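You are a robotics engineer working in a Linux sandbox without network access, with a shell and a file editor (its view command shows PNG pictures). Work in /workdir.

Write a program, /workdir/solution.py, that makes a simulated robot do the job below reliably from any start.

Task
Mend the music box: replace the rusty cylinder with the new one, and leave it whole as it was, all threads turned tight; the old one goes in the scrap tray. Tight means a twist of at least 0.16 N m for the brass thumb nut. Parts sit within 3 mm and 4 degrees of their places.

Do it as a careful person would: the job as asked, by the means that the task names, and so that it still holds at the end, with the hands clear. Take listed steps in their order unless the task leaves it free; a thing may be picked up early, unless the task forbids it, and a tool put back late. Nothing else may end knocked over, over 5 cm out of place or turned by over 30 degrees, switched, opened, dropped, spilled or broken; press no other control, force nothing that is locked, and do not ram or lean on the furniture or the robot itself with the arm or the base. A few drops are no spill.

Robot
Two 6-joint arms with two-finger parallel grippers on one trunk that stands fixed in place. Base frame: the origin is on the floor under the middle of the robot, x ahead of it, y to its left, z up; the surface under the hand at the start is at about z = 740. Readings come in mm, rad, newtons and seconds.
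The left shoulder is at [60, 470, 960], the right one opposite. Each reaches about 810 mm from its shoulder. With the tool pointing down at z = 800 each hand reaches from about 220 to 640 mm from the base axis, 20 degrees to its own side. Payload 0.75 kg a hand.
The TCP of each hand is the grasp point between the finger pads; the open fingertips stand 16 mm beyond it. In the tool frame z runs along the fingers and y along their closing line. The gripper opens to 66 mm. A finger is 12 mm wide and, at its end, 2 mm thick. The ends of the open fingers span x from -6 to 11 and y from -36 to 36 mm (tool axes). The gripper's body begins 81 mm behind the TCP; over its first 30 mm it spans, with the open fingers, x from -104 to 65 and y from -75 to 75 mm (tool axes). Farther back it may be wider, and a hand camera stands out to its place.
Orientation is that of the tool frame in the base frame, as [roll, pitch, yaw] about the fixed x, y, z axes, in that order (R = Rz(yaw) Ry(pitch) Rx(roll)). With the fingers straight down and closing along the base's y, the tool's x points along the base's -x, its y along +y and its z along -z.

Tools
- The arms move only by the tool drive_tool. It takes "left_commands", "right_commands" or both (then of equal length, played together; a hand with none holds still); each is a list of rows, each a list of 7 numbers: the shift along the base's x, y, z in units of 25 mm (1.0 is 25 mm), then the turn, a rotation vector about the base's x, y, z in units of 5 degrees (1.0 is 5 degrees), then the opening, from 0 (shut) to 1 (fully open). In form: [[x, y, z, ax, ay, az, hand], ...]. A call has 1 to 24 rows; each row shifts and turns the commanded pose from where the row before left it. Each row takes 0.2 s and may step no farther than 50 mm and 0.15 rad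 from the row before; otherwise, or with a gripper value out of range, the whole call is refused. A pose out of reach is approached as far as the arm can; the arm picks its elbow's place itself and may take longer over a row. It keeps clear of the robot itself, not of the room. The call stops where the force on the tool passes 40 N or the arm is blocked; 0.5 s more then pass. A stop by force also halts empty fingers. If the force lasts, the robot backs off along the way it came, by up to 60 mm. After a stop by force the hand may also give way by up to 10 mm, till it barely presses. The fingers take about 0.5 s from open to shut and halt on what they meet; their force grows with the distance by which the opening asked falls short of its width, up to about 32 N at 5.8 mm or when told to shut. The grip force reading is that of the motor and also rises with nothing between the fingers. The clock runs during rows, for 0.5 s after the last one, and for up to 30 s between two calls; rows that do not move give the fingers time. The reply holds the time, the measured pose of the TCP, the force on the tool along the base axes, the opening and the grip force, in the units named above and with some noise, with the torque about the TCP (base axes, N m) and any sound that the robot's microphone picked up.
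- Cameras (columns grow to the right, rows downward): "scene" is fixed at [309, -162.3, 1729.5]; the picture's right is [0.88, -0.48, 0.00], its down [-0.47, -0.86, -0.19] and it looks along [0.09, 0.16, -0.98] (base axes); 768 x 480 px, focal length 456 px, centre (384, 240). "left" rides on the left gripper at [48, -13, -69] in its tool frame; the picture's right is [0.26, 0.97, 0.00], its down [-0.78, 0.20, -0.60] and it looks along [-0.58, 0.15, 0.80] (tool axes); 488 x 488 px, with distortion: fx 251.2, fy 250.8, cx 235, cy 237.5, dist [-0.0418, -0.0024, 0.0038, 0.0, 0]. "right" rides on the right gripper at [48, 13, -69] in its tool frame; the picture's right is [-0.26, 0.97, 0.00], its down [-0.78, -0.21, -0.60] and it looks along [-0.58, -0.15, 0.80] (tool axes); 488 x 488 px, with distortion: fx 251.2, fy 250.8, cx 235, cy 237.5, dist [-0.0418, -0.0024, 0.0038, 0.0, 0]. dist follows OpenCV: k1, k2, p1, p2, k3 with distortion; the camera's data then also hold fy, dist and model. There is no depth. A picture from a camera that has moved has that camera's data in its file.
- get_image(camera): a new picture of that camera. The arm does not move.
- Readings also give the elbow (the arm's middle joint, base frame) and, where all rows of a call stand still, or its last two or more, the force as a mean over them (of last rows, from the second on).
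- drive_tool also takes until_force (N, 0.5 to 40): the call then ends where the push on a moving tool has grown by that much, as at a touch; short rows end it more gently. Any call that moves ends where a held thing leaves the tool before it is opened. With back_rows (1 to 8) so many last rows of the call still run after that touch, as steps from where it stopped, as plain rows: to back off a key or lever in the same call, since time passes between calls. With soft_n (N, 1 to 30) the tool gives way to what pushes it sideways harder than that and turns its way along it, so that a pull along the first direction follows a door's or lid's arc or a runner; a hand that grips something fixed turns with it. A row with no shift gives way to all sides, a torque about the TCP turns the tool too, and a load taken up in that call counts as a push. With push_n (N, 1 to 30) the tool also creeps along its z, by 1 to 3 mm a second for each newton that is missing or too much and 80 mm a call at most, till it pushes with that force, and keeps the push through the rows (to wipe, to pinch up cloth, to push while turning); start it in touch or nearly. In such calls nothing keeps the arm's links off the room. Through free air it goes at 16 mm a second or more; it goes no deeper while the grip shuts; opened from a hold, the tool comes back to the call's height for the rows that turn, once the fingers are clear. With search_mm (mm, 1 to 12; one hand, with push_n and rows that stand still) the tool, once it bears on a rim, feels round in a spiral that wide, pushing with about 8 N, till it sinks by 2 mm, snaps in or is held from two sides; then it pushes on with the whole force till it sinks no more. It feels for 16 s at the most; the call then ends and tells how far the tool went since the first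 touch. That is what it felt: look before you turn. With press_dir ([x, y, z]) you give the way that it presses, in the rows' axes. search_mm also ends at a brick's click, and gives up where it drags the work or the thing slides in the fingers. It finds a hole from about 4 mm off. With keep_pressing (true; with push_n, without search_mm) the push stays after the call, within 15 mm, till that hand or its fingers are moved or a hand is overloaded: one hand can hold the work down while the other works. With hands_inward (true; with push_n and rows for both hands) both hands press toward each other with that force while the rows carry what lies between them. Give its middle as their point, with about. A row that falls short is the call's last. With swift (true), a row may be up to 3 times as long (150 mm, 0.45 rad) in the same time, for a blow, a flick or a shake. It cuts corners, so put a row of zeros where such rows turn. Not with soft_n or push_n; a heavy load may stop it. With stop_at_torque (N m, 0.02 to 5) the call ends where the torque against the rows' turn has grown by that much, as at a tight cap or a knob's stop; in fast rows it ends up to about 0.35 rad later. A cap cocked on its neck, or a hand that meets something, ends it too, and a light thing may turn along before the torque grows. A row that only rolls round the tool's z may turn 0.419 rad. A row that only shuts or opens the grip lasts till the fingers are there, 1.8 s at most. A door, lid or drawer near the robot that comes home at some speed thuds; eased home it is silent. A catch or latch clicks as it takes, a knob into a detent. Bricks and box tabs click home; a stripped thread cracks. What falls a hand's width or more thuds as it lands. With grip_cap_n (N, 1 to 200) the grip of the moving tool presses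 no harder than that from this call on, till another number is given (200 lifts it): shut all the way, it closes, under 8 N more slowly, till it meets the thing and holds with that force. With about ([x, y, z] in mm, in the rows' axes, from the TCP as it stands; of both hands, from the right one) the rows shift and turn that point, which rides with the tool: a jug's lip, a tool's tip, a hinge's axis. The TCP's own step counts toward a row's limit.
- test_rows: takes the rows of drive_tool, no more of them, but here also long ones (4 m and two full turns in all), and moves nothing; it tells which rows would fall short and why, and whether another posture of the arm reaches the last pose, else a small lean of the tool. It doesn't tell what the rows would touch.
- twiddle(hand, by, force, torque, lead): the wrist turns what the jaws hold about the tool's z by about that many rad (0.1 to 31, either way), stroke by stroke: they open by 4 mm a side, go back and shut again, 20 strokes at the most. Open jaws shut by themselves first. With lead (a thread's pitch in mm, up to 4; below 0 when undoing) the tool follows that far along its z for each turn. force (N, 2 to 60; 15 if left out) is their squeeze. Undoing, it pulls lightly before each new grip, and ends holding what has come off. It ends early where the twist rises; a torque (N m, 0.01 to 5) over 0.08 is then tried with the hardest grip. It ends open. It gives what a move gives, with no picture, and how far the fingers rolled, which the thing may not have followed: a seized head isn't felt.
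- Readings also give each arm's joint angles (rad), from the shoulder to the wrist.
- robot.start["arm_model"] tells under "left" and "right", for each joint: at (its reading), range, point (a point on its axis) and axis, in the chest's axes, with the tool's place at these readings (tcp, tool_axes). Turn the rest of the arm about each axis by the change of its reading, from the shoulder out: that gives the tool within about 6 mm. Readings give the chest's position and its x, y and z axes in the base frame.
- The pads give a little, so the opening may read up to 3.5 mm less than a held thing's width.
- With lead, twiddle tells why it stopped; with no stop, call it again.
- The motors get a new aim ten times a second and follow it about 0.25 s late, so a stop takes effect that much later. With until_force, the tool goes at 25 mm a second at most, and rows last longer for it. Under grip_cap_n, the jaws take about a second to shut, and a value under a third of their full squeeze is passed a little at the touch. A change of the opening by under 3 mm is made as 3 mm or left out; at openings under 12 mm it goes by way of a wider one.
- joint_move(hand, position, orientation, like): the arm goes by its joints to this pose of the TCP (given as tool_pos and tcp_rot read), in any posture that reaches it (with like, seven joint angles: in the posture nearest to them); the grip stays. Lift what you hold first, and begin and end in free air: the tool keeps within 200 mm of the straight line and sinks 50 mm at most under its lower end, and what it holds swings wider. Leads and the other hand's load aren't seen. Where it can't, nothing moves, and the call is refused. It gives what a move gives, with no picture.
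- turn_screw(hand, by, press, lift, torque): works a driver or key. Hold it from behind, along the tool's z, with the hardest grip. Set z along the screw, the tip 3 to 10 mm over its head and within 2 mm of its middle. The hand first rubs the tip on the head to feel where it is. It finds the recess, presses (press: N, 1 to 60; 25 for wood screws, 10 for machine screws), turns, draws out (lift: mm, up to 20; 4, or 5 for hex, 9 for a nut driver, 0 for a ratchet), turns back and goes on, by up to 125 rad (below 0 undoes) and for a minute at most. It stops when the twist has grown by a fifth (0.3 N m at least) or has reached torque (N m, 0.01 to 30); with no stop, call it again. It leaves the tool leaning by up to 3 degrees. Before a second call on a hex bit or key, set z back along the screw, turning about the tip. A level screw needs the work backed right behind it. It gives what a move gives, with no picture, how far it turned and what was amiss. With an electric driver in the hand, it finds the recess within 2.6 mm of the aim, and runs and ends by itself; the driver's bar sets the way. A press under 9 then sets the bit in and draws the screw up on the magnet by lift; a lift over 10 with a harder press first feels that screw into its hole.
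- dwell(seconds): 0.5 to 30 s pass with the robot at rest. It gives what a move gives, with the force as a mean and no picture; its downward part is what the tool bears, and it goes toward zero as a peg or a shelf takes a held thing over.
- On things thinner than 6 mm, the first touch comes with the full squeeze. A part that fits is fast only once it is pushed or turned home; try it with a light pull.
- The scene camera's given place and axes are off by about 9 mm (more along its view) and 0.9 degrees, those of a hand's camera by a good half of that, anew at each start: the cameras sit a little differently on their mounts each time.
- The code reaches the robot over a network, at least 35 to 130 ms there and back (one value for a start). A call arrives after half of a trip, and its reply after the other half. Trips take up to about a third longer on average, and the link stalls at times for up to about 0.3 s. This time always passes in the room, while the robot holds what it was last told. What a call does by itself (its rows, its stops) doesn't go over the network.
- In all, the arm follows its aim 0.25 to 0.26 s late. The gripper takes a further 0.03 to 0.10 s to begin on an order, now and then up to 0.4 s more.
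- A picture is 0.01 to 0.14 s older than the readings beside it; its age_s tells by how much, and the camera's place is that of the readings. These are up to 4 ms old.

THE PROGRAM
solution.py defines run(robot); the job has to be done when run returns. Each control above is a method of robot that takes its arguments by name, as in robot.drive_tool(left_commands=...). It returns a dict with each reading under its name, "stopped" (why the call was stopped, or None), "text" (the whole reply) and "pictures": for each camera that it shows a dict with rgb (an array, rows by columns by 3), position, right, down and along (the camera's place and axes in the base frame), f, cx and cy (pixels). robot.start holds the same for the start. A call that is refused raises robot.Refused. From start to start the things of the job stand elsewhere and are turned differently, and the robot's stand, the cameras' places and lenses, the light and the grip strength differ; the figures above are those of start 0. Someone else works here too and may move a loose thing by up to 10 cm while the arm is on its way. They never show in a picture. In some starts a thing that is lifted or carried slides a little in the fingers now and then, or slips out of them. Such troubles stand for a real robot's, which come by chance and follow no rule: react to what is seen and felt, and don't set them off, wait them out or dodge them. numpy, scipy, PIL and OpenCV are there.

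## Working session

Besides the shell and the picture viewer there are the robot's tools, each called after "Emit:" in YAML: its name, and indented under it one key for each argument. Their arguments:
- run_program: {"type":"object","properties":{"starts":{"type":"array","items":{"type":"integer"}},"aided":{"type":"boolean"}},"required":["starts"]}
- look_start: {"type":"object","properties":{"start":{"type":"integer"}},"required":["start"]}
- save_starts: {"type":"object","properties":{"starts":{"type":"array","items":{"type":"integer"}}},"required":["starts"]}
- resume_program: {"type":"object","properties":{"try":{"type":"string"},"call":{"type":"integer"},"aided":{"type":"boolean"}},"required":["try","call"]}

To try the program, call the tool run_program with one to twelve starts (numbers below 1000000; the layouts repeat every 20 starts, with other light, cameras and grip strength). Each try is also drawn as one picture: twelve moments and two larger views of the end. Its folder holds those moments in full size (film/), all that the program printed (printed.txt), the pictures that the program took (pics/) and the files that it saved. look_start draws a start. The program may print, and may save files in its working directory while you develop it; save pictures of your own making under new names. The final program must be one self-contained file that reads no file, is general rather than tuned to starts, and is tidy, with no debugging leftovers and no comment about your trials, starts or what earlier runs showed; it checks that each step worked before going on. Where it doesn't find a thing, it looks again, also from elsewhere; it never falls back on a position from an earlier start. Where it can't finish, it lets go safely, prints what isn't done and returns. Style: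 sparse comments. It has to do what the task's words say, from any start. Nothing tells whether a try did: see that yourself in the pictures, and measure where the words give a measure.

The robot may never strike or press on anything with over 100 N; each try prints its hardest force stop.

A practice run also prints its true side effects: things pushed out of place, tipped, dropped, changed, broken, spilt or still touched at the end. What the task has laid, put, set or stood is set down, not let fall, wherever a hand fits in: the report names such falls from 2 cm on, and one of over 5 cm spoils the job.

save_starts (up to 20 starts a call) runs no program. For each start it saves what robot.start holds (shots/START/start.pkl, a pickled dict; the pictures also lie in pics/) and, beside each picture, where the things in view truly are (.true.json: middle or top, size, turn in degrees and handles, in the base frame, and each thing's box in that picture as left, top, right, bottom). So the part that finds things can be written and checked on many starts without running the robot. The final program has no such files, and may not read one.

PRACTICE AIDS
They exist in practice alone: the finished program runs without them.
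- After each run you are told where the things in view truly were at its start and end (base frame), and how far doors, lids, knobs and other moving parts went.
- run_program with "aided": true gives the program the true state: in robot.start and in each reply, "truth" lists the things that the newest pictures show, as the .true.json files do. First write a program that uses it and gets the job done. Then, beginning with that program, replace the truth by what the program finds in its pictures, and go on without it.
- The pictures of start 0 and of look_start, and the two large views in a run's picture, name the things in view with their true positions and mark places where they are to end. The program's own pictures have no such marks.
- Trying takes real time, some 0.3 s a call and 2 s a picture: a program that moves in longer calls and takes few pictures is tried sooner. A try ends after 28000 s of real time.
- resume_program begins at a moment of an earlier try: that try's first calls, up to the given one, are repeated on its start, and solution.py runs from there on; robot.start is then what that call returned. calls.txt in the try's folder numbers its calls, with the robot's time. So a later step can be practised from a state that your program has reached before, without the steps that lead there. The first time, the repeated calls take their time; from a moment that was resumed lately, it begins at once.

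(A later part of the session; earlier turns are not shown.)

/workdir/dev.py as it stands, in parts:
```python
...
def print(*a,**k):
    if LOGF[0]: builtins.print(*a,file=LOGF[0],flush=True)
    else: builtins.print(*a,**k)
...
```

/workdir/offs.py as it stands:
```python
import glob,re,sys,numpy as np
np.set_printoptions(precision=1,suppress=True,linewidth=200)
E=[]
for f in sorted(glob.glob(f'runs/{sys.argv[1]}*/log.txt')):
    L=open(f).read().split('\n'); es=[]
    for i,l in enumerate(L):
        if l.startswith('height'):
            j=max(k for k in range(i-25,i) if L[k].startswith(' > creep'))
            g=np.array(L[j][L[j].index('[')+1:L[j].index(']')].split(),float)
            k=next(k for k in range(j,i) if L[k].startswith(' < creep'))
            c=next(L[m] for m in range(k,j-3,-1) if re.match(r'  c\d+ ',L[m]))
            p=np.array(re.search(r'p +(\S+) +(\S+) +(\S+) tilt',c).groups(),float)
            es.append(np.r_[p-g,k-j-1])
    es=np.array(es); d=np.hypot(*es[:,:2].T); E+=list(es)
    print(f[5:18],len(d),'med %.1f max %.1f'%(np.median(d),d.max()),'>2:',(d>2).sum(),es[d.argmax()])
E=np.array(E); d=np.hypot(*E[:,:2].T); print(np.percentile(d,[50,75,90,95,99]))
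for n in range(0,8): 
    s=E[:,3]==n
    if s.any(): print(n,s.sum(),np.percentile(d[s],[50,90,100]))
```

```bash
cd /workdir && python3 offs.py 069 | tail -10; python3 digest.py 069 | cut -c1-1500
```

```text
069_start453/ 32 med 1.0 max 2.5 >2: 4 [-0.5  2.4 -2.  13. ]
069_start454/ 32 med 1.1 max 2.2 >2: 1 [-1.6  1.5 -0.8  3. ]
069_start455/ 32 med 1.0 max 3.5 >2: 7 [-2.2  2.7  0.5  2. ]
[1.  1.6 2.2 2.5 3.4]
2 15 [2.9 3.7 3.9]
3 70 [2.  2.5 3.3]
4 111 [1.  1.7 2.3]
5 91 [0.7 1.3 2.3]
6 34 [0.8 1.5 2.1]
7 14 [0.7 1.8 1.9]
===== 069_start444
survey 40 FIND ex n340 0.66 t0  FIND ex n975 0.45 t1  FIND ex n1181 0.59 t0  | open 72 R | slid 72  | mishap1 181 R h0.3 h1.3 h2.6 h3.7 h4.5 h5.5 h6.3 h6.7 STOP c181 in row 5 (left hand): the held thing left the tool; the commanded pos ! mishap in nut0 Failed('the thumb nut has slipped from the fingers') call 181 | nut0 262 FIND ex n639 0.51 t71 ! found thumb nut [ -4.77 282.59 757.47] tilt 71 R FIND ex n491 0.61 t0  R | nut1 411 R h0.2 h1.5 h2.6 h3.5 h4.4 h5.2 h6.1 h6.8 [v54 thumb nu s2 0.26 1 -2 -4 0 0 0] [v54 thumb nu s8 0.59 -4 6 -3 20 13 0] | bridge 443 R | scrap 511 R R | new 569 R | bridge2 608 R | on0 783 R left1.6 h5.9 h5.1 h4.3 h3.2 h2.2 h1.3 h0.6 h0.5 tw0.240 g32.2 | on1 959 R h5.8 h5.2 h4.4 h3.5 h2.6 h1.7 h0.9 h0.7 tw0.235 g32.1 | back 959  | cover 997 R | end 998  | 
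===== 069_start445
survey 38 FIND ex n345 0.61 t0  FIND ex n967 0.42 t1  FIND ex n1118 0.58 t0  | open 70 R | slid 70  | nut0 190 R h0.4 h1.5 h2.4 h3.5 h4.4 h5.3 h6.2 left-1.9 h6.7 | nut1 341 R h0.4 h1.3 h2.0 left-2.5 h2.9 h3.9 left-2.7 h4.9 h6.0 h6.7 | bridge 375 R | scrap 448 R [v49 rusty cy s4 0.46 -8 -0 0 0 -0 1] R | new 526 R R | bridge2 570 R | on0 717 R h5.6 h4.8 h4.0 h3.3 h2.5 h1.8 h0.9 h0.5 tw0.242 g33.3 | on1 886 R left-2.0 h6.1 h5.2 h4.1 left-1.7 h3.4 h2.4 h1.7 h0.7 h0.7 tw0.243 g33.2 | back 886  | cover 939 R left6.2 | end 940  | 
===== 069_start446
survey 46 FIND ex n343 0.60 t0  FIND ex n947 0.45 t1  FIND ex n1231 0.61 t0  | open 78 R | slid 120 R | nut0 241 R h0.1 h1.1 h1.9 h2.6 h3.7 h4.8 h5.7 h6.5 | nut1 394 R h0.2 h1.1 h2.2 h3.1 h4.1 h4.8 h5.7 h6.5 | bridge 425 R | scrap 492 R [v62 rusty cy s4 0.15 2 -4 0 -0 -0 2] [v62 rusty cy s14 0.51 6 -13 0 -0 -0 -2] R left-2.2 | new 569 R R | bridge2 624 R left12.0 | on0 781 R h5.8 h4.8 h4.0 h3.0 h2.2 h1.5 h0.5 h0.3 tw0.250 g32.9 | on1 959 R h6.0 h5.1 h4.3 h3.3 h2.3 h1.5 h0.6 h0.4 tw0.240 g33.2 | back 1004 R | cover 1042 R | end 1043  | 
===== 069_start447
survey 40 FIND ex n352 0.62 t0  FIND ex n942 0.43 t1  FIND ex n1105 0.62 t0  | mishap1 58 R STOP c58 in row 6 (left hand): the held thing left the tool; the commanded pos ! mishap in open Failed('the cover has slipped from the fingers') call 58 | open 100 FIND (v17 grid 0 0.00) ex n1174 0.56 t0  R (v22 grid 0 0.00) | slid 145 R | nut0 269 R h0.5 h1.8 h2.7 h3.5 h4.6 h5.5 h6.4 h6.9 | nut1 398 R h0.1 h1.1 h2.0 h2.9 h3.8 h4.6 h5.3 h6.2 | bridge 431 R | scrap 501 R [v71 rusty cy s4 0.49 -2 7 0 -0 -0 1] R | new 589 R R | bridge2 630 R | on0 788 R h5.9 h5.1 h4.4 h3.6 h2.7 h1.9 h0.9 h0.8 tw0.240 g33.3 | on1 947 R h5.7 h4.9 h4.1 h3.2 h2.4 h1.5 h0.6 h0.4 tw0.255 g33.4 | back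 1005 R | cover 1042 R | end 1043  | 
===== 069_start448
survey 40 FIND ex n343 0.61 t0  FIND ex n951 0.46 t1  FIND ex n1184 0.64 t0  | open 69 R | slid 118 R | nut0 232 R h0.1 h0.9 h2.1 h3.1 h4.0 h4.9 h5.9 h6.5 | nut1 373 R h0.4 h1.5 h2.4 h3.0 h3.9 h4.8 h5.8 left-3.1 h6.6 | bridge 407 R | scrap 481 R [v65 rusty cy s4 0.16 -1 -2 0 -0 0 -2] [v65 rusty cy s14 0.33 7 13 0 -0 0 -3] FIND ex n907 0.54 t1  R | new 566 R R | bridge2 612 R left-2.3 | on0 757 R left1.7 h6.3 h5.7 h4.9 h4.0 h3.4 h2.6 h1.8 h1.1 tw0.248 g29.5 | on1 923 R h5.8 left-1.7 h5.1 h4.4 h3.6 h2.7 h1.9 h1.0 h1.1 tw0.230 g29.3 | back 976 R | cover 1019 R [v138 cover s2 0.39 -1 2 -5 1 0 -1] [v138 cover s8 0.67 -0 -0 -6 -0 0 -1] | end 1020  | 
===== 069_start449
survey 40 FIND ex n342 0.67 t0  FIND ex n1002 0.50 t1  FIND ex n1228 0.66 t0  | open 74 R | slid 145 R | nut0 270 R h0.4 h1.4 h2.5 h3.5 h4.3 h5.2 h6.0 h6.9 | nut1 405 R h0.5 h1.7 h2.6 h3.6 h4.4 h5.0 h6.1 h6.8 | bridge 437 R | scrap 507 R [v75 rusty cy s4 0.51 2 7 0 0 0 1] R | new 587 R R | bridge2 632 R | on0 780 R h6.0 h5.3 h4.3 h3.3 h2.6 h1.7 h0.7 h0.7 tw0.258 g32.8 | on1 930 R h5.9 h5.3 h4.4 h3.6 h2.6 h1.5 h0.7 h0.9 tw0.232 g33.0 | back 997 R | cover 1043 R [v154 cover s2 0.66 -0 0 -5 0 0 3] | end 1044  | 
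===== 069_start450
survey 40 FIND ex n349 0.57 t0  FIND ex n939 0.44 t1  FIND ex n1112 0.64 t0  | open 71 R | slid 71  | nut0 196 R h0.5 h1.6 h2.6 h3.5 h4.4 h5.0 h5.8 h6.6 | mishap1 323 R h0.3 h1.4 h2.2 h3.2 h4.1 h5.2 left-1.8 h5.8 h6.8 STOP c323 in row 11 (left hand): the held thing left the tool; the commanded po ! mishap in nut1 Failed('the thumb nut has slipped from the fingers') call 323 | nut1 364 FIND ex n530 0.57 t0  R | bridge 397 R | scrap 467 R [v57 rusty cy s4 0.18 0 -4 0 0 -0 -2] [v57 rusty cy s14 0.37 -6 -14 0 -0 -0 2] R [v58 rusty cy s14 0.52 7 0 0 0 -0 0] [v63 rusty cy s4 0.63 7 0 0 -0 0 1] | new 544 R R | bridge2 589 R | on0 729 R h5.9 h5.1 h4.1 h3.5 h2.5 h1.9 h1.2 h0.8 tw0.247 g33.6 | on1 914 R left-1.8 h6.1 h6.1 h4.9 h3.8 left-1.7 h2.7 h1.6 h0.9 h0.6 tw0.257 g32.9 | back 914  | cover 955 R | end 956  | 
===== 069_start451
survey 43 FIND ex n330 0.66 t0  FIND ex n933 0.49 t1  FIND ex n1184 0.64 t0  | open 75 R [v15 cover s2 0.61 -0 0 -5 0 0 -0] | slid 129 R | nut0 256 R h0.3 h1.3 h2.3 h3.2 h3.9 h5.0 h6.0 h6.5 | nut1 399 R h0.3 h1.5 h2.5 h3.5 h4.3 h5.2 h6.0 h6.9 | bridge 431 R | scrap 505 R [v69 rusty cy s4 0.25 2 -1 0 -0 0 -6] [v69 rusty cy s14 0.51 2 -14 0 -0 -0 -2] R | new 583 R R | bridge2 627 R | on0 798 R h6.0 h5.5 h4.7 h4.0 h3.1 h2.3 h1.5 h1.2 tw0.253 g32.8 | on1 962 R h6.0 h5.3 h4.5 h3.6 h2.7 h1.8 h0.7 h0.8 tw0.222 g32.9 | back 1016 R | cover 1058 R | end 1059  | 
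===== 069_start452
survey 40 FIND ex n340 0.64 t0  FIND ex n839 0.52 t0  FIND ex n1123 0.59 t0  | open 73 R | slid 73  | nut0 183 R h0.7 h1.5 h2.8 h3.7 h4.6 h5.6 h6.5 h6.9 | nut1 311 R h0.5 h1.6 h2.4 h3.4 h4.3 h5.3 h6.2 h6.9 | bridge 342 R | scrap 409 R R | new 486 R R | bridge2 542 R [v68 bridge s4 0.11 1 -1 0 0 0 -2] [v68 bridge s14 0.21 10 20 0 0 0 0] FIND ex n1240 0.63 t0  | on0 686 R h6.0 h5.1 h4.2 h3.3 h2.5 h1.7 h0.9 h0.8 tw0.232 g32.9 | on1 844 R h5.9 h5.0 h4.1 h3.4 h2.4 h1.5 h0.6 h0.7 tw0.268 g32.4 | back 844  | cover 882 R | end 883  | 
===== 069_start453
survey 40 FIND ex n352 0.60 t0  FIND ex n844 0.47 t0  FIND ex n1173 0.64 t0  | mishap1 56 R STOP c56 in row 7 (left hand): the held thing left the tool; the commanded pos ! mishap in open Failed('the cover has slipped from the fingers') call 56 | open 99 FIND ex n1168 0.65 t0  R | slid 99  | nut0 224 R h0.3 h1.3 h2.4 h3.2 left-1.6 h4.2 h5.0 h5.9 h6.6 | mishap2 367 R h0.5 h1.5 h2.4 h3.4 h4.4 h5.2 h6.0 h6.8 STOP c367 in row 7 (left hand): the held thing left the tool; the commanded pos ! mishap in nut1 Failed('the thumb nut has slipped from the fingers') call 367 | nut1 564 FIND ex n552 0.56 t180 ! found thumb nut [146.77 224.54 759.45] tilt 180 R [v53 thumb nu s8 0.54 0 7 -6 2 0 0] left-5.5 FIND ex n538 0.42 t180 ! found thumb nut [-114.62  236.78  759.45] tilt 180 R left2.2 [v65 thumb nu s8 0.45 -0 0 -1 5 0 -0] FIND ex n633 0.54 t90 ! found thumb nut [-121.65  225.03  759.  ] tilt 90 R FIND ex n537 0.66 t0  R | bridge 598 R | mishap3 649 R [v92 rusty cy s4 0.52 -7 -4 0 0 0 1] R STOP c649 in row 8 (right hand): the held thing left the tool; the commanded po ! mishap in scrap Failed('the rusty cylinder has slipped from the fingers') call 649 | scrap 693 FIND ex n942 0.52 t1  R [v105 rusty cy s4 0.59 -8 0 0 0 0 1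] | mishap4 743 R R STOP c743 in row 8 (left hand): the held thing left the tool; the commanded pos ! mishap in new Failed('the new cylinder has slipped from the fingers') call 743 | new 791 FIND ex n1002 0.47 t1  R | bridge2 838 R [v129 bridge s3 0.57 1 -1 -5 -2 -1 -0] 
===== 069_start454
survey 40 FIND ex n352 0.58 t0  FIND ex n843 0.48 t0  FIND ex n1143 0.60 t0  | open 71 R | slid 107 R | nut0 223 R h0.4 h1.3 h2.3 h3.1 left-1.7 h4.4 h5.3 h6.0 h6.8 | nut1 366 R left-2.1 h0.4 h1.3 h2.4 h3.2 left-1.6 h4.1 left-4.4 h4.9 h5.8 h6.6 | bridge 397 R | scrap 468 R [v58 rusty cy s4 0.48 -7 -2 0 -0 0 1] R | new 543 R R | bridge2 589 R | on0 742 R h5.9 h5.1 h4.3 h3.6 h3.0 h2.0 h1.0 h0.8 tw0.242 g32.1 | on1 933 R h5.9 h5.1 h4.0 h3.4 h2.6 left-1.7 h1.8 h0.8 h0.7 tw0.227 g31.3 | back 973 R | cover 1012 R [v121 cover s2 0.64 0 -0 -1 -0 0 4] | end 1013  | 
===== 069_start455
survey 40 FIND ex n352 0.63 t0  FIND ex n933 0.43 t1  FIND ex n1210 0.61 t0  | open 71 R | slid 108 R | nut0 220 R h0.2 h1.0 h2.1 h3.0 left-1.9 h3.7 h4.6 h5.5 h6.5 | nut1 376 R h0.2 h1.3 h2.2 h3.4 h4.2 h5.1 h6.0 h6.6 | bridge 409 R | scrap 478 R [v60 rusty cy s4 0.17 -1 -2 0 -0 0 2] [v60 rusty cy s14 0.49 -3 -12 0 -0 0 1] R | new 562 R R | bridge2 602 R | on0 744 R h5.8 h5.2 h4.3 h3.4 h2.7 h1.6 h0.9 h0.6 tw0.230 g33.2 | on1 925 R h5.9 h5.2 h4.3 h3.6 h2.6 h1.8 h0.8 h0.8 tw0.258 g32.7 | back 964 R | cover 1001 R (v123 grid 260 0.61) | end 1002  | 
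```

```bash
cd /workdir && python3 - <<'E'
import re,numpy as np,glob
for d in ('066_start432','066_start433','069_start452','069_start453'):
    tot=np.zeros(3); out=[]
    for l in open(f'runs/{d}/log.txt'):
        m=re.match(r'   fit v(\d+) case +s(\S+) share (\S+) n +(\d+) d (.*)',l)
        if m and float(m[2])<=4 and int(m[1])>12:
            x=[float(a) for a in m[5].replace('|','').split()]; tot+=[x[0],x[1],x[5]]
        if l.startswith('== checkpoint'): out.append('%s %.0f,%.0f,%.0f'%(l.split()[2],*tot))
    print(d,' | '.join(out))
E
```

```text
066_start432 survey 0,0,0 | open 0,0,0 | slid 0,0,0 | nut0 -2,2,1 | nut1 -8,7,-1 | bridge -8,7,-1 | scrap -8,7,-0 | new -8,7,-0 | bridge2 -8,7,-0 | on0 -13,8,2 | on1 -18,8,2 | back -18,8,2 | cover -18,7,2 | end -18,7,2
066_start433 survey 0,0,0 | open 0,0,0 | slid 0,0,0 | nut0 -1,1,1 | nut1 -1,3,1 | bridge -1,3,1 | scrap -1,3,1 | new -1,3,1 | bridge2 -1,2,1 | on0 -6,2,2 | on1 -7,2,4 | back -7,2,4 | cover -6,2,4 | end -6,2,4
069_start452 survey 0,0,0 | open 0,0,0 | slid 0,0,0 | nut0 -1,0,-0 | nut1 -1,2,-0 | bridge -1,1,0 | scrap -1,1,0 | new -1,1,0 | bridge2 -1,2,0 | on0 -2,2,1 | on1 -2,2,1 | back -2,2,1 | cover -2,1,1 | end -2,1,1
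069_start453 survey 0,0,0 | mishap1 0,0,0 | open 0,0,0 | slid 0,0,0 | nut0 -0,-0,0 | mishap2 -0,1,0 | nut1 -0,1,0 | bridge -0,1,0 | mishap3 -0,1,0 | scrap -0,1,0 | mishap4 -0,1,0 | new -0,1,0 | bridge2 -0,0,-0 | on0 -1,0,-0 | on1 -6,-1,-3 | back -6,-1,-3 | cover -6,-2,-3 | end -6,-2,-3
```

```bash
cd /workdir && ls && wc -l src/*.py cand_069.py && cat sol_full.py
```

```text
__pycache__
an1.py
an2.py
an3.py
an4.py
an5.py
an6.py
an7.py
an8.py
an9.py
build.py
cal.pkl
cal2.pkl
calcyl.py
cand_066.py
cand_069.py
caststats.pkl
chaos.py
dev.py
digest.py
drift.py
droptest.py
dry.py
dryrand.py
ed.py
ex.py
final_040.py
flow.py
geo.py
grid.py
inhand.py
kin.py
lay.py
meas.py
mont.py
nut205.pkl
offs.py
pics
res.txt
rollstat.py
runs
shots
show.py
slips.py
sol_chaos.py
sol_full.py
sol_res.py
solution.py
src
src_bak020
src_bak028
src_bak031
src_bak039
src_bak041
src_bak050
src_bak063
src_bak066
start0
t1.py
t2.py
t20.py
t21.py
t22.py
t23.py
t24.py
t25.py
t26.py
t27.py
t28.py
t3.py
t30.py
t31.py
t32.py
t33.py
t34.py
t35.py
t36.py
t37.py
t38.py
t39.py
t4.py
t40.py
t41.py
t42.py
t43.py
t44.py
t45.py
t46.py
t47.py
t48.py
t49.py
t5.py
t50.py
t6.py
t7.py
t8.py
t9.py
t_mask.py
tr.py
v
xtrack.py
   269 src/a_base.py
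   401 src/b_arm.py
   269 src/c_sight.py
    92 src/d_parts.py
   522 src/e_bench.py
   463 src/f_job.py
  2027 cand_069.py
  4043 total
import sys; sys.path.insert(0,'/workdir')
from dev import *
def run(robot):
    tofile(); play(Job(Counter(robot)))
```

```bash
cd /workdir && cp sol_full.py solution.py && cat dev.py && cat build.py && cat digest.py
```

```text
# development loader: executes src/*.py in one namespace
import glob,os,pickle,numpy as np
np.set_printoptions(precision=2,suppress=True,linewidth=200)
for _f in sorted(glob.glob('/workdir/src/*.py')):
    exec(compile(open(_f).read(),_f,'exec'),globals())
VIEWS=[]
import builtins
LOGF=[None]
def say(*a): builtins.print(*a); print(*a) if LOGF[0] else None
def print(*a,**k):
    if LOGF[0]: builtins.print(*a,file=LOGF[0],flush=True)
    else: builtins.print(*a,**k)
def tofile(): LOGF[0]=open('log.txt','w')
_look=Arm.look
def _dlook(self,view=None):
    v=_look(self,view); v.tag=''; v.hand=self.name; VIEWS.append(None)
    d={k:x for k,x in v.__dict__.items() if k not in ('smooth','light','free')}; d['rgb']=np.round(d['rgb']).astype(np.uint8)
    os.makedirs('views',exist_ok=True); pickle.dump(d,open('views/%03d.pkl'%(len(VIEWS)-1),'wb'))
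    return v
Arm.look=_dlook
def loadview(f):
    v=View.__new__(View); v.__dict__.update(pickle.load(open(f,'rb')))
    v.rgb=v.rgb.astype(np.float32); v.smooth=cv2.GaussianBlur(v.rgb.astype(np.float32),(0,0),0.8); v.light=cv2.GaussianBlur(v.smooth.mean(2),(0,0),6)+20; v.free=np.ones(v.rgb.shape[:2],bool); v.mask_fingers(); return v
def deg(d): return np.r_[d[:3],np.degrees(d[3:])]
def truth_mat(truth):
    b=[x for x in truth if 'board' in x['name']][0]
    B=flat(*b['centre'][:2],0,np.radians(b['yaw']+90))*Pose((0,-10,0))
    out={}
    for x in truth:
        if 'centre' in x: out.setdefault(x['name'],B.inv()*flat(*x['centre'],np.radians(x['yaw'])))
    return B,out
def save(a,path):
    cv2.imwrite(path,np.ascontiguousarray(a[...,::-1]).astype(np.uint8))

def overlay(v,items,scale=2,crop=None,gamma=0.7):
    im=cv2.resize((255*(v.rgb/255.)**gamma).astype(np.uint8),None,fx=scale,fy=scale,interpolation=cv2.INTER_CUBIC)
    allp=[]
    for i,(sh,po) in enumerate(items):
        s=Sighting(v,sh,po,items[:i]+items[i+1:],1)
        for u in (s.uv+0.5)*scale-0.5:
            cv2.circle(im,(int(round(u[0]*16)),int(round(u[1]*16))),12,[(0,255,0),(255,0,255),(0,255,255),(255,0,0)][i%4],-1,cv2.LINE_AA,4)
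    if crop is not None:
        c=(v.project(crop[0])*scale).astype(int); h=crop[1]
        im=cv2.copyMakeBorder(im,h,h,h,h,0); c=np.clip(c,0,int(488*scale)); im=im[c[1]:c[1]+2*h,c[0]:c[0]+2*h]
    return im
def sheet(ims,cols,path='/workdir/v/o1.png'):
    ims=list(ims)+[np.zeros_like(ims[0])]*(-len(ims)%cols)
    save(np.vstack([np.hstack(ims[i:i+cols]) for i in range(0,len(ims),cols)]),path)
class Counter:
    def __init__(s,robot,n=0): s._r=robot; s.n=n; s.start=robot.start; s.Refused=robot.Refused; s.log=[]
    def __getattr__(s,k):
        f=getattr(s._r,k)
        def g(**a):
            s.n+=1; r=f(**a)
            if 'truth' in r: s.truth=r['truth']
            return r
        return g
def checkpoint(name,cell,*state):
    r=cell.robot; rd=cell.reading; cell.robot=None; cell.reading={k:v for k,v in rd.items() if k!='pictures'}
    pickle.dump((r.n,len(VIEWS),cell,state),open(f'ck_{name}.pkl','wb')); cell.robot=r; cell.reading=rd
    print(f'== checkpoint {name} call {r.n} t {rd["t"]}')
def restore(path,robot):
    n,nv,cell,state=pickle.load(open('/workdir/runs/'+path,'rb')); cell.robot=Counter(robot,n); VIEWS.extend([None]*nv)
    return (cell,)+state

# ---- logging hooks
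LOG=[]
def _wrap(cls,name,post=None,pre=None):
    f=getattr(cls,name)
    def g(self,*a,**k):
        if pre: pre(self,*a,**k)
        r=f(self,*a,**k)
        if post: post(self,r,*a,**k)
        return r
    setattr(cls,name,g)
def _fitlog(self,r,part,views,guess,spread,frame=None):
    d=deg(r.pose.minus(guess))
    print('   fit v%d %-8s s%.1f share %.2f n %3d d %5.1f %5.1f %5.1f | %5.1f %5.1f %5.1f'%(len(VIEWS)-1,part.name[:8],spread[0],r.share,r.count,*d))
_wrap(Bench,'fit',_fitlog)
def _calllog(self,r,method,**k):
    p=self.pose; F=r[self.name+'_force']; T=r[self.name+'_torque']
    rows=k.get(self.name+'_commands',[])
    print('  c%d t%.0f %s n%d p %6.1f %6.1f %6.1f tilt %.1f q5 %5.2f op %.1f F %5.1f %5.1f %5.1f Tz %5.2f %s'%(self.cell.robot.n,r['t'],self.name[0],len(rows),*p.p,180-np.degrees(p.tilt),self.q[5],self.opening,*F,T[2],r['stopped'] or ''))
_wrap(Arm,'call',_calllog)
for _n in ('travel','reach_for','pick','put','seat','creep','find','let_go','lift'):
    _wrap(Bench,_n,pre=lambda self,arm,*a,_n=_n,**k: print(' >',_n,arm.name[0],*[getattr(x,'name',None) or (np.round(x.p,1) if isinstance(x,Pose) else '') for x in a]))
_wrap(Bench,'creep',post=lambda s,r,*a,**k: print(' < creep left %.1f'%r))
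_fg=fit_grid; _last=[0,0,np.zeros(6)]
def fit_grid(rays,normals,pose,prior,*a):
    r=_fg(rays,normals,pose,prior,*a)
    if r[2]>=_last[0]: _last[:]=r[2],r[3],r[0].minus(prior)
    return r
def _clr(*a,**k): _last[:]=0,0,np.zeros(6)
_wrap(Arm,'look',pre=_clr,post=lambda s,v,*a,**k: print('  look v%d grid %d %.2f'%(len(VIEWS)-1,*_last[:2]),deg(_last[2])))
def ck(name,job):
    cell=job.cell; r=cell.robot; rd=cell.reading; cell.robot=None; cell.reading={k:v for k,v in rd.items() if k!='pictures'}
    vs=[a.__dict__.pop('view',None) for a in cell.arms]
    pickle.dump((r.n,len(VIEWS),job),open(f'ck_{name}.pkl','wb'))
    for a,v in zip(cell.arms,vs): a.view=v
    cell.robot=r; cell.reading=rd
    print(f'== checkpoint {name} call {r.n} t {rd["t"]}')
def unck(path,robot):
    n,nv,job=pickle.load(open(glob.glob('/workdir/runs/'+path)[0],'rb')); job.cell.robot=Counter(robot,n); VIEWS.extend([None]*nv)
    shapes={'case':CASE,'cover':COVER,'bridge':BRIDGE,'thumb nut':NUT,'rusty cylinder':CYLINDER,'new cylinder':CYLINDER,'scrap tray':TRAY}
    import unittest.mock as m
    with m.patch.dict(globals(),{'Cell':lambda r:job.cell}): fresh=Job(None)
    for p,f in zip(job.parts,fresh.parts):
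        for k,x in f.__dict__.items():
            if k not in ('carrier','local','lost','grip'): setattr(p,k,x)
        p.__dict__.setdefault('lost',False); p.__dict__.setdefault('grip',None)
    for k,x in fresh.__dict__.items(): job.__dict__.setdefault(k,x)
    for a in job.cell.arms:
        if not hasattr(a,'gains'): a.gains=np.ones(3)
        if not hasattr(a,'axis_samples'): a.axis,a.axis_samples=a.chain(a.aim)[0].R[:,2],0
    return job
import traceback
NAMES='survey open slid nut0 nut1 bridge scrap new bridge2 on0 on1 back cover end'.split()
def _guard(j,name,step):
    def g():
        try: return step()
        except Exception as e:
            print(traceback.format_exc()); say('! mishap in',name,repr(e),'call',j.cell.robot.n); j.nm=getattr(j,'nm',0)+1; ck('mishap%d'%j.nm,j); raise
    return g
def play(j,after=None,until=None):
    steps=list(zip(NAMES,[s for _,s in j.steps()]))
    for name,step in steps[NAMES.index(after)+1 if after else 0:NAMES.index(until)+1 if until else None]:
        try: j.attempt(_guard(j,name,step))
        except Failed as e:
            print(traceback.format_exc()); say('FAILED in',name,repr(e),'call',j.cell.robot.n); ck('fail',j)
            j.give_up()
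            return
        ck(name,j)
    import time,resource; say('done',j.cell.robot.n,j.cell.reading['t'],'cpu %.0f'%time.process_time(),'MB',resource.getrusage(0).ru_maxrss//1000)
_wrap(Bench,'find',post=lambda s,r,arm,part,*a: print('! found',part.name,part.pose(part.middle),'tilt %.0f'%np.degrees(part.pose.tilt)))

_wrap(Job,'regrip',post=lambda s,r,*a: print('height',r))
_wrap(Job,'tighten',post=lambda s,r,idle: print('twists [%.3f] idle %.3f grip'%(r,idle),s.arm.get('finger_force')))
_wrap(Bench,'examine',post=lambda s,r,arm,part,point: [print('! examine %s n%d %.2f t%.0f'%(part.name,f.count,f.share,np.degrees(f.pose.tilt)),f.pose(part.middle)) for f,_ in r])
import glob
parts=[open(f).read().strip('\n') for f in sorted(glob.glob('/workdir/src/*.py'))]
head='"""Mends the music box: swaps its rusty cylinder for the new one and puts the old one in the scrap tray."""\n'
open('/workdir/solution.py','w').write(head+'\n\n\n'.join(parts)+'\n')
"""short digest of a run's log: python3 digest.py 029_start200"""
import sys,re,glob
for pat in sys.argv[1:]:
  for d in sorted(glob.glob(f'/workdir/runs/{pat}*')):
    print('=====',d[14:]); out=[]
    for l in open(d+'/log.txt'):
        l=l.rstrip()
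        m=re.match(r'   fit v(\d+) (.{8}) s(\S+) share (\S+) n +(\d+) d (.*)',l)
        if m:
            d_=[float(x) for x in m[6].replace('|','').split()]; s=float(m[3]); sh=float(m[4])
            if s!=5 and s!=1.5 and (max(map(abs,d_[:3]))>4 or max(map(abs,d_[3:]))>4 or sh<.27): out.append('[v%s %s s%g %.2f %s]'%(m[1],m[2].strip(),s,sh,' '.join('%.0f'%x for x in d_)))
        elif l.startswith('== checkpoint'): w=l.split(); print(w[2],w[4],' '.join(out),end=' | '); out=[]
        elif 'stopped' in l and 'torque' not in l: out.append('STOP '+l.split()[0]+l[l.index('stopped')+7:][:70])
        elif l.startswith(' > reach_for'): out.append('R')
        elif l.startswith(' > find'): out.append('FIND')
        elif l.startswith(' < creep'):
            x=float(l.split()[-1])
            if abs(x)>1.5: out.append('left%.1f'%x)
        elif l.startswith('height'): out.append('h%.1f'%float(l.split()[1]))
        elif l.startswith('twists'): out.append('tw'+' '.join(l[l.index('[')+1:l.index(']')].split()[-3:])+' g'+l.split()[-1])
        elif l.startswith('  look'):
            w=l.split()
            if int(w[3])<100 or float(w[4])<.75: out.append('(%s grid %s %s)'%(w[1],w[3],w[4]))
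        elif l.startswith('! examine'): out.append('ex '+' '.join(l[10:l.index('[')].split()[-3:]))
        elif l.startswith('! found'): out.append('' if 'tilt 0' in l or l.endswith('tilt 1') else l)
        elif l.startswith('! installed'): out.append('off'+l.split()[-5]+'/'+l.split()[-3])
        elif l.startswith('! case'): out.append('case'+'/'.join(re.findall(r'0\.\d+',l)))
        elif l.startswith(('FAILED','step','!')): out.append(l)
    print(' '.join(out))
```

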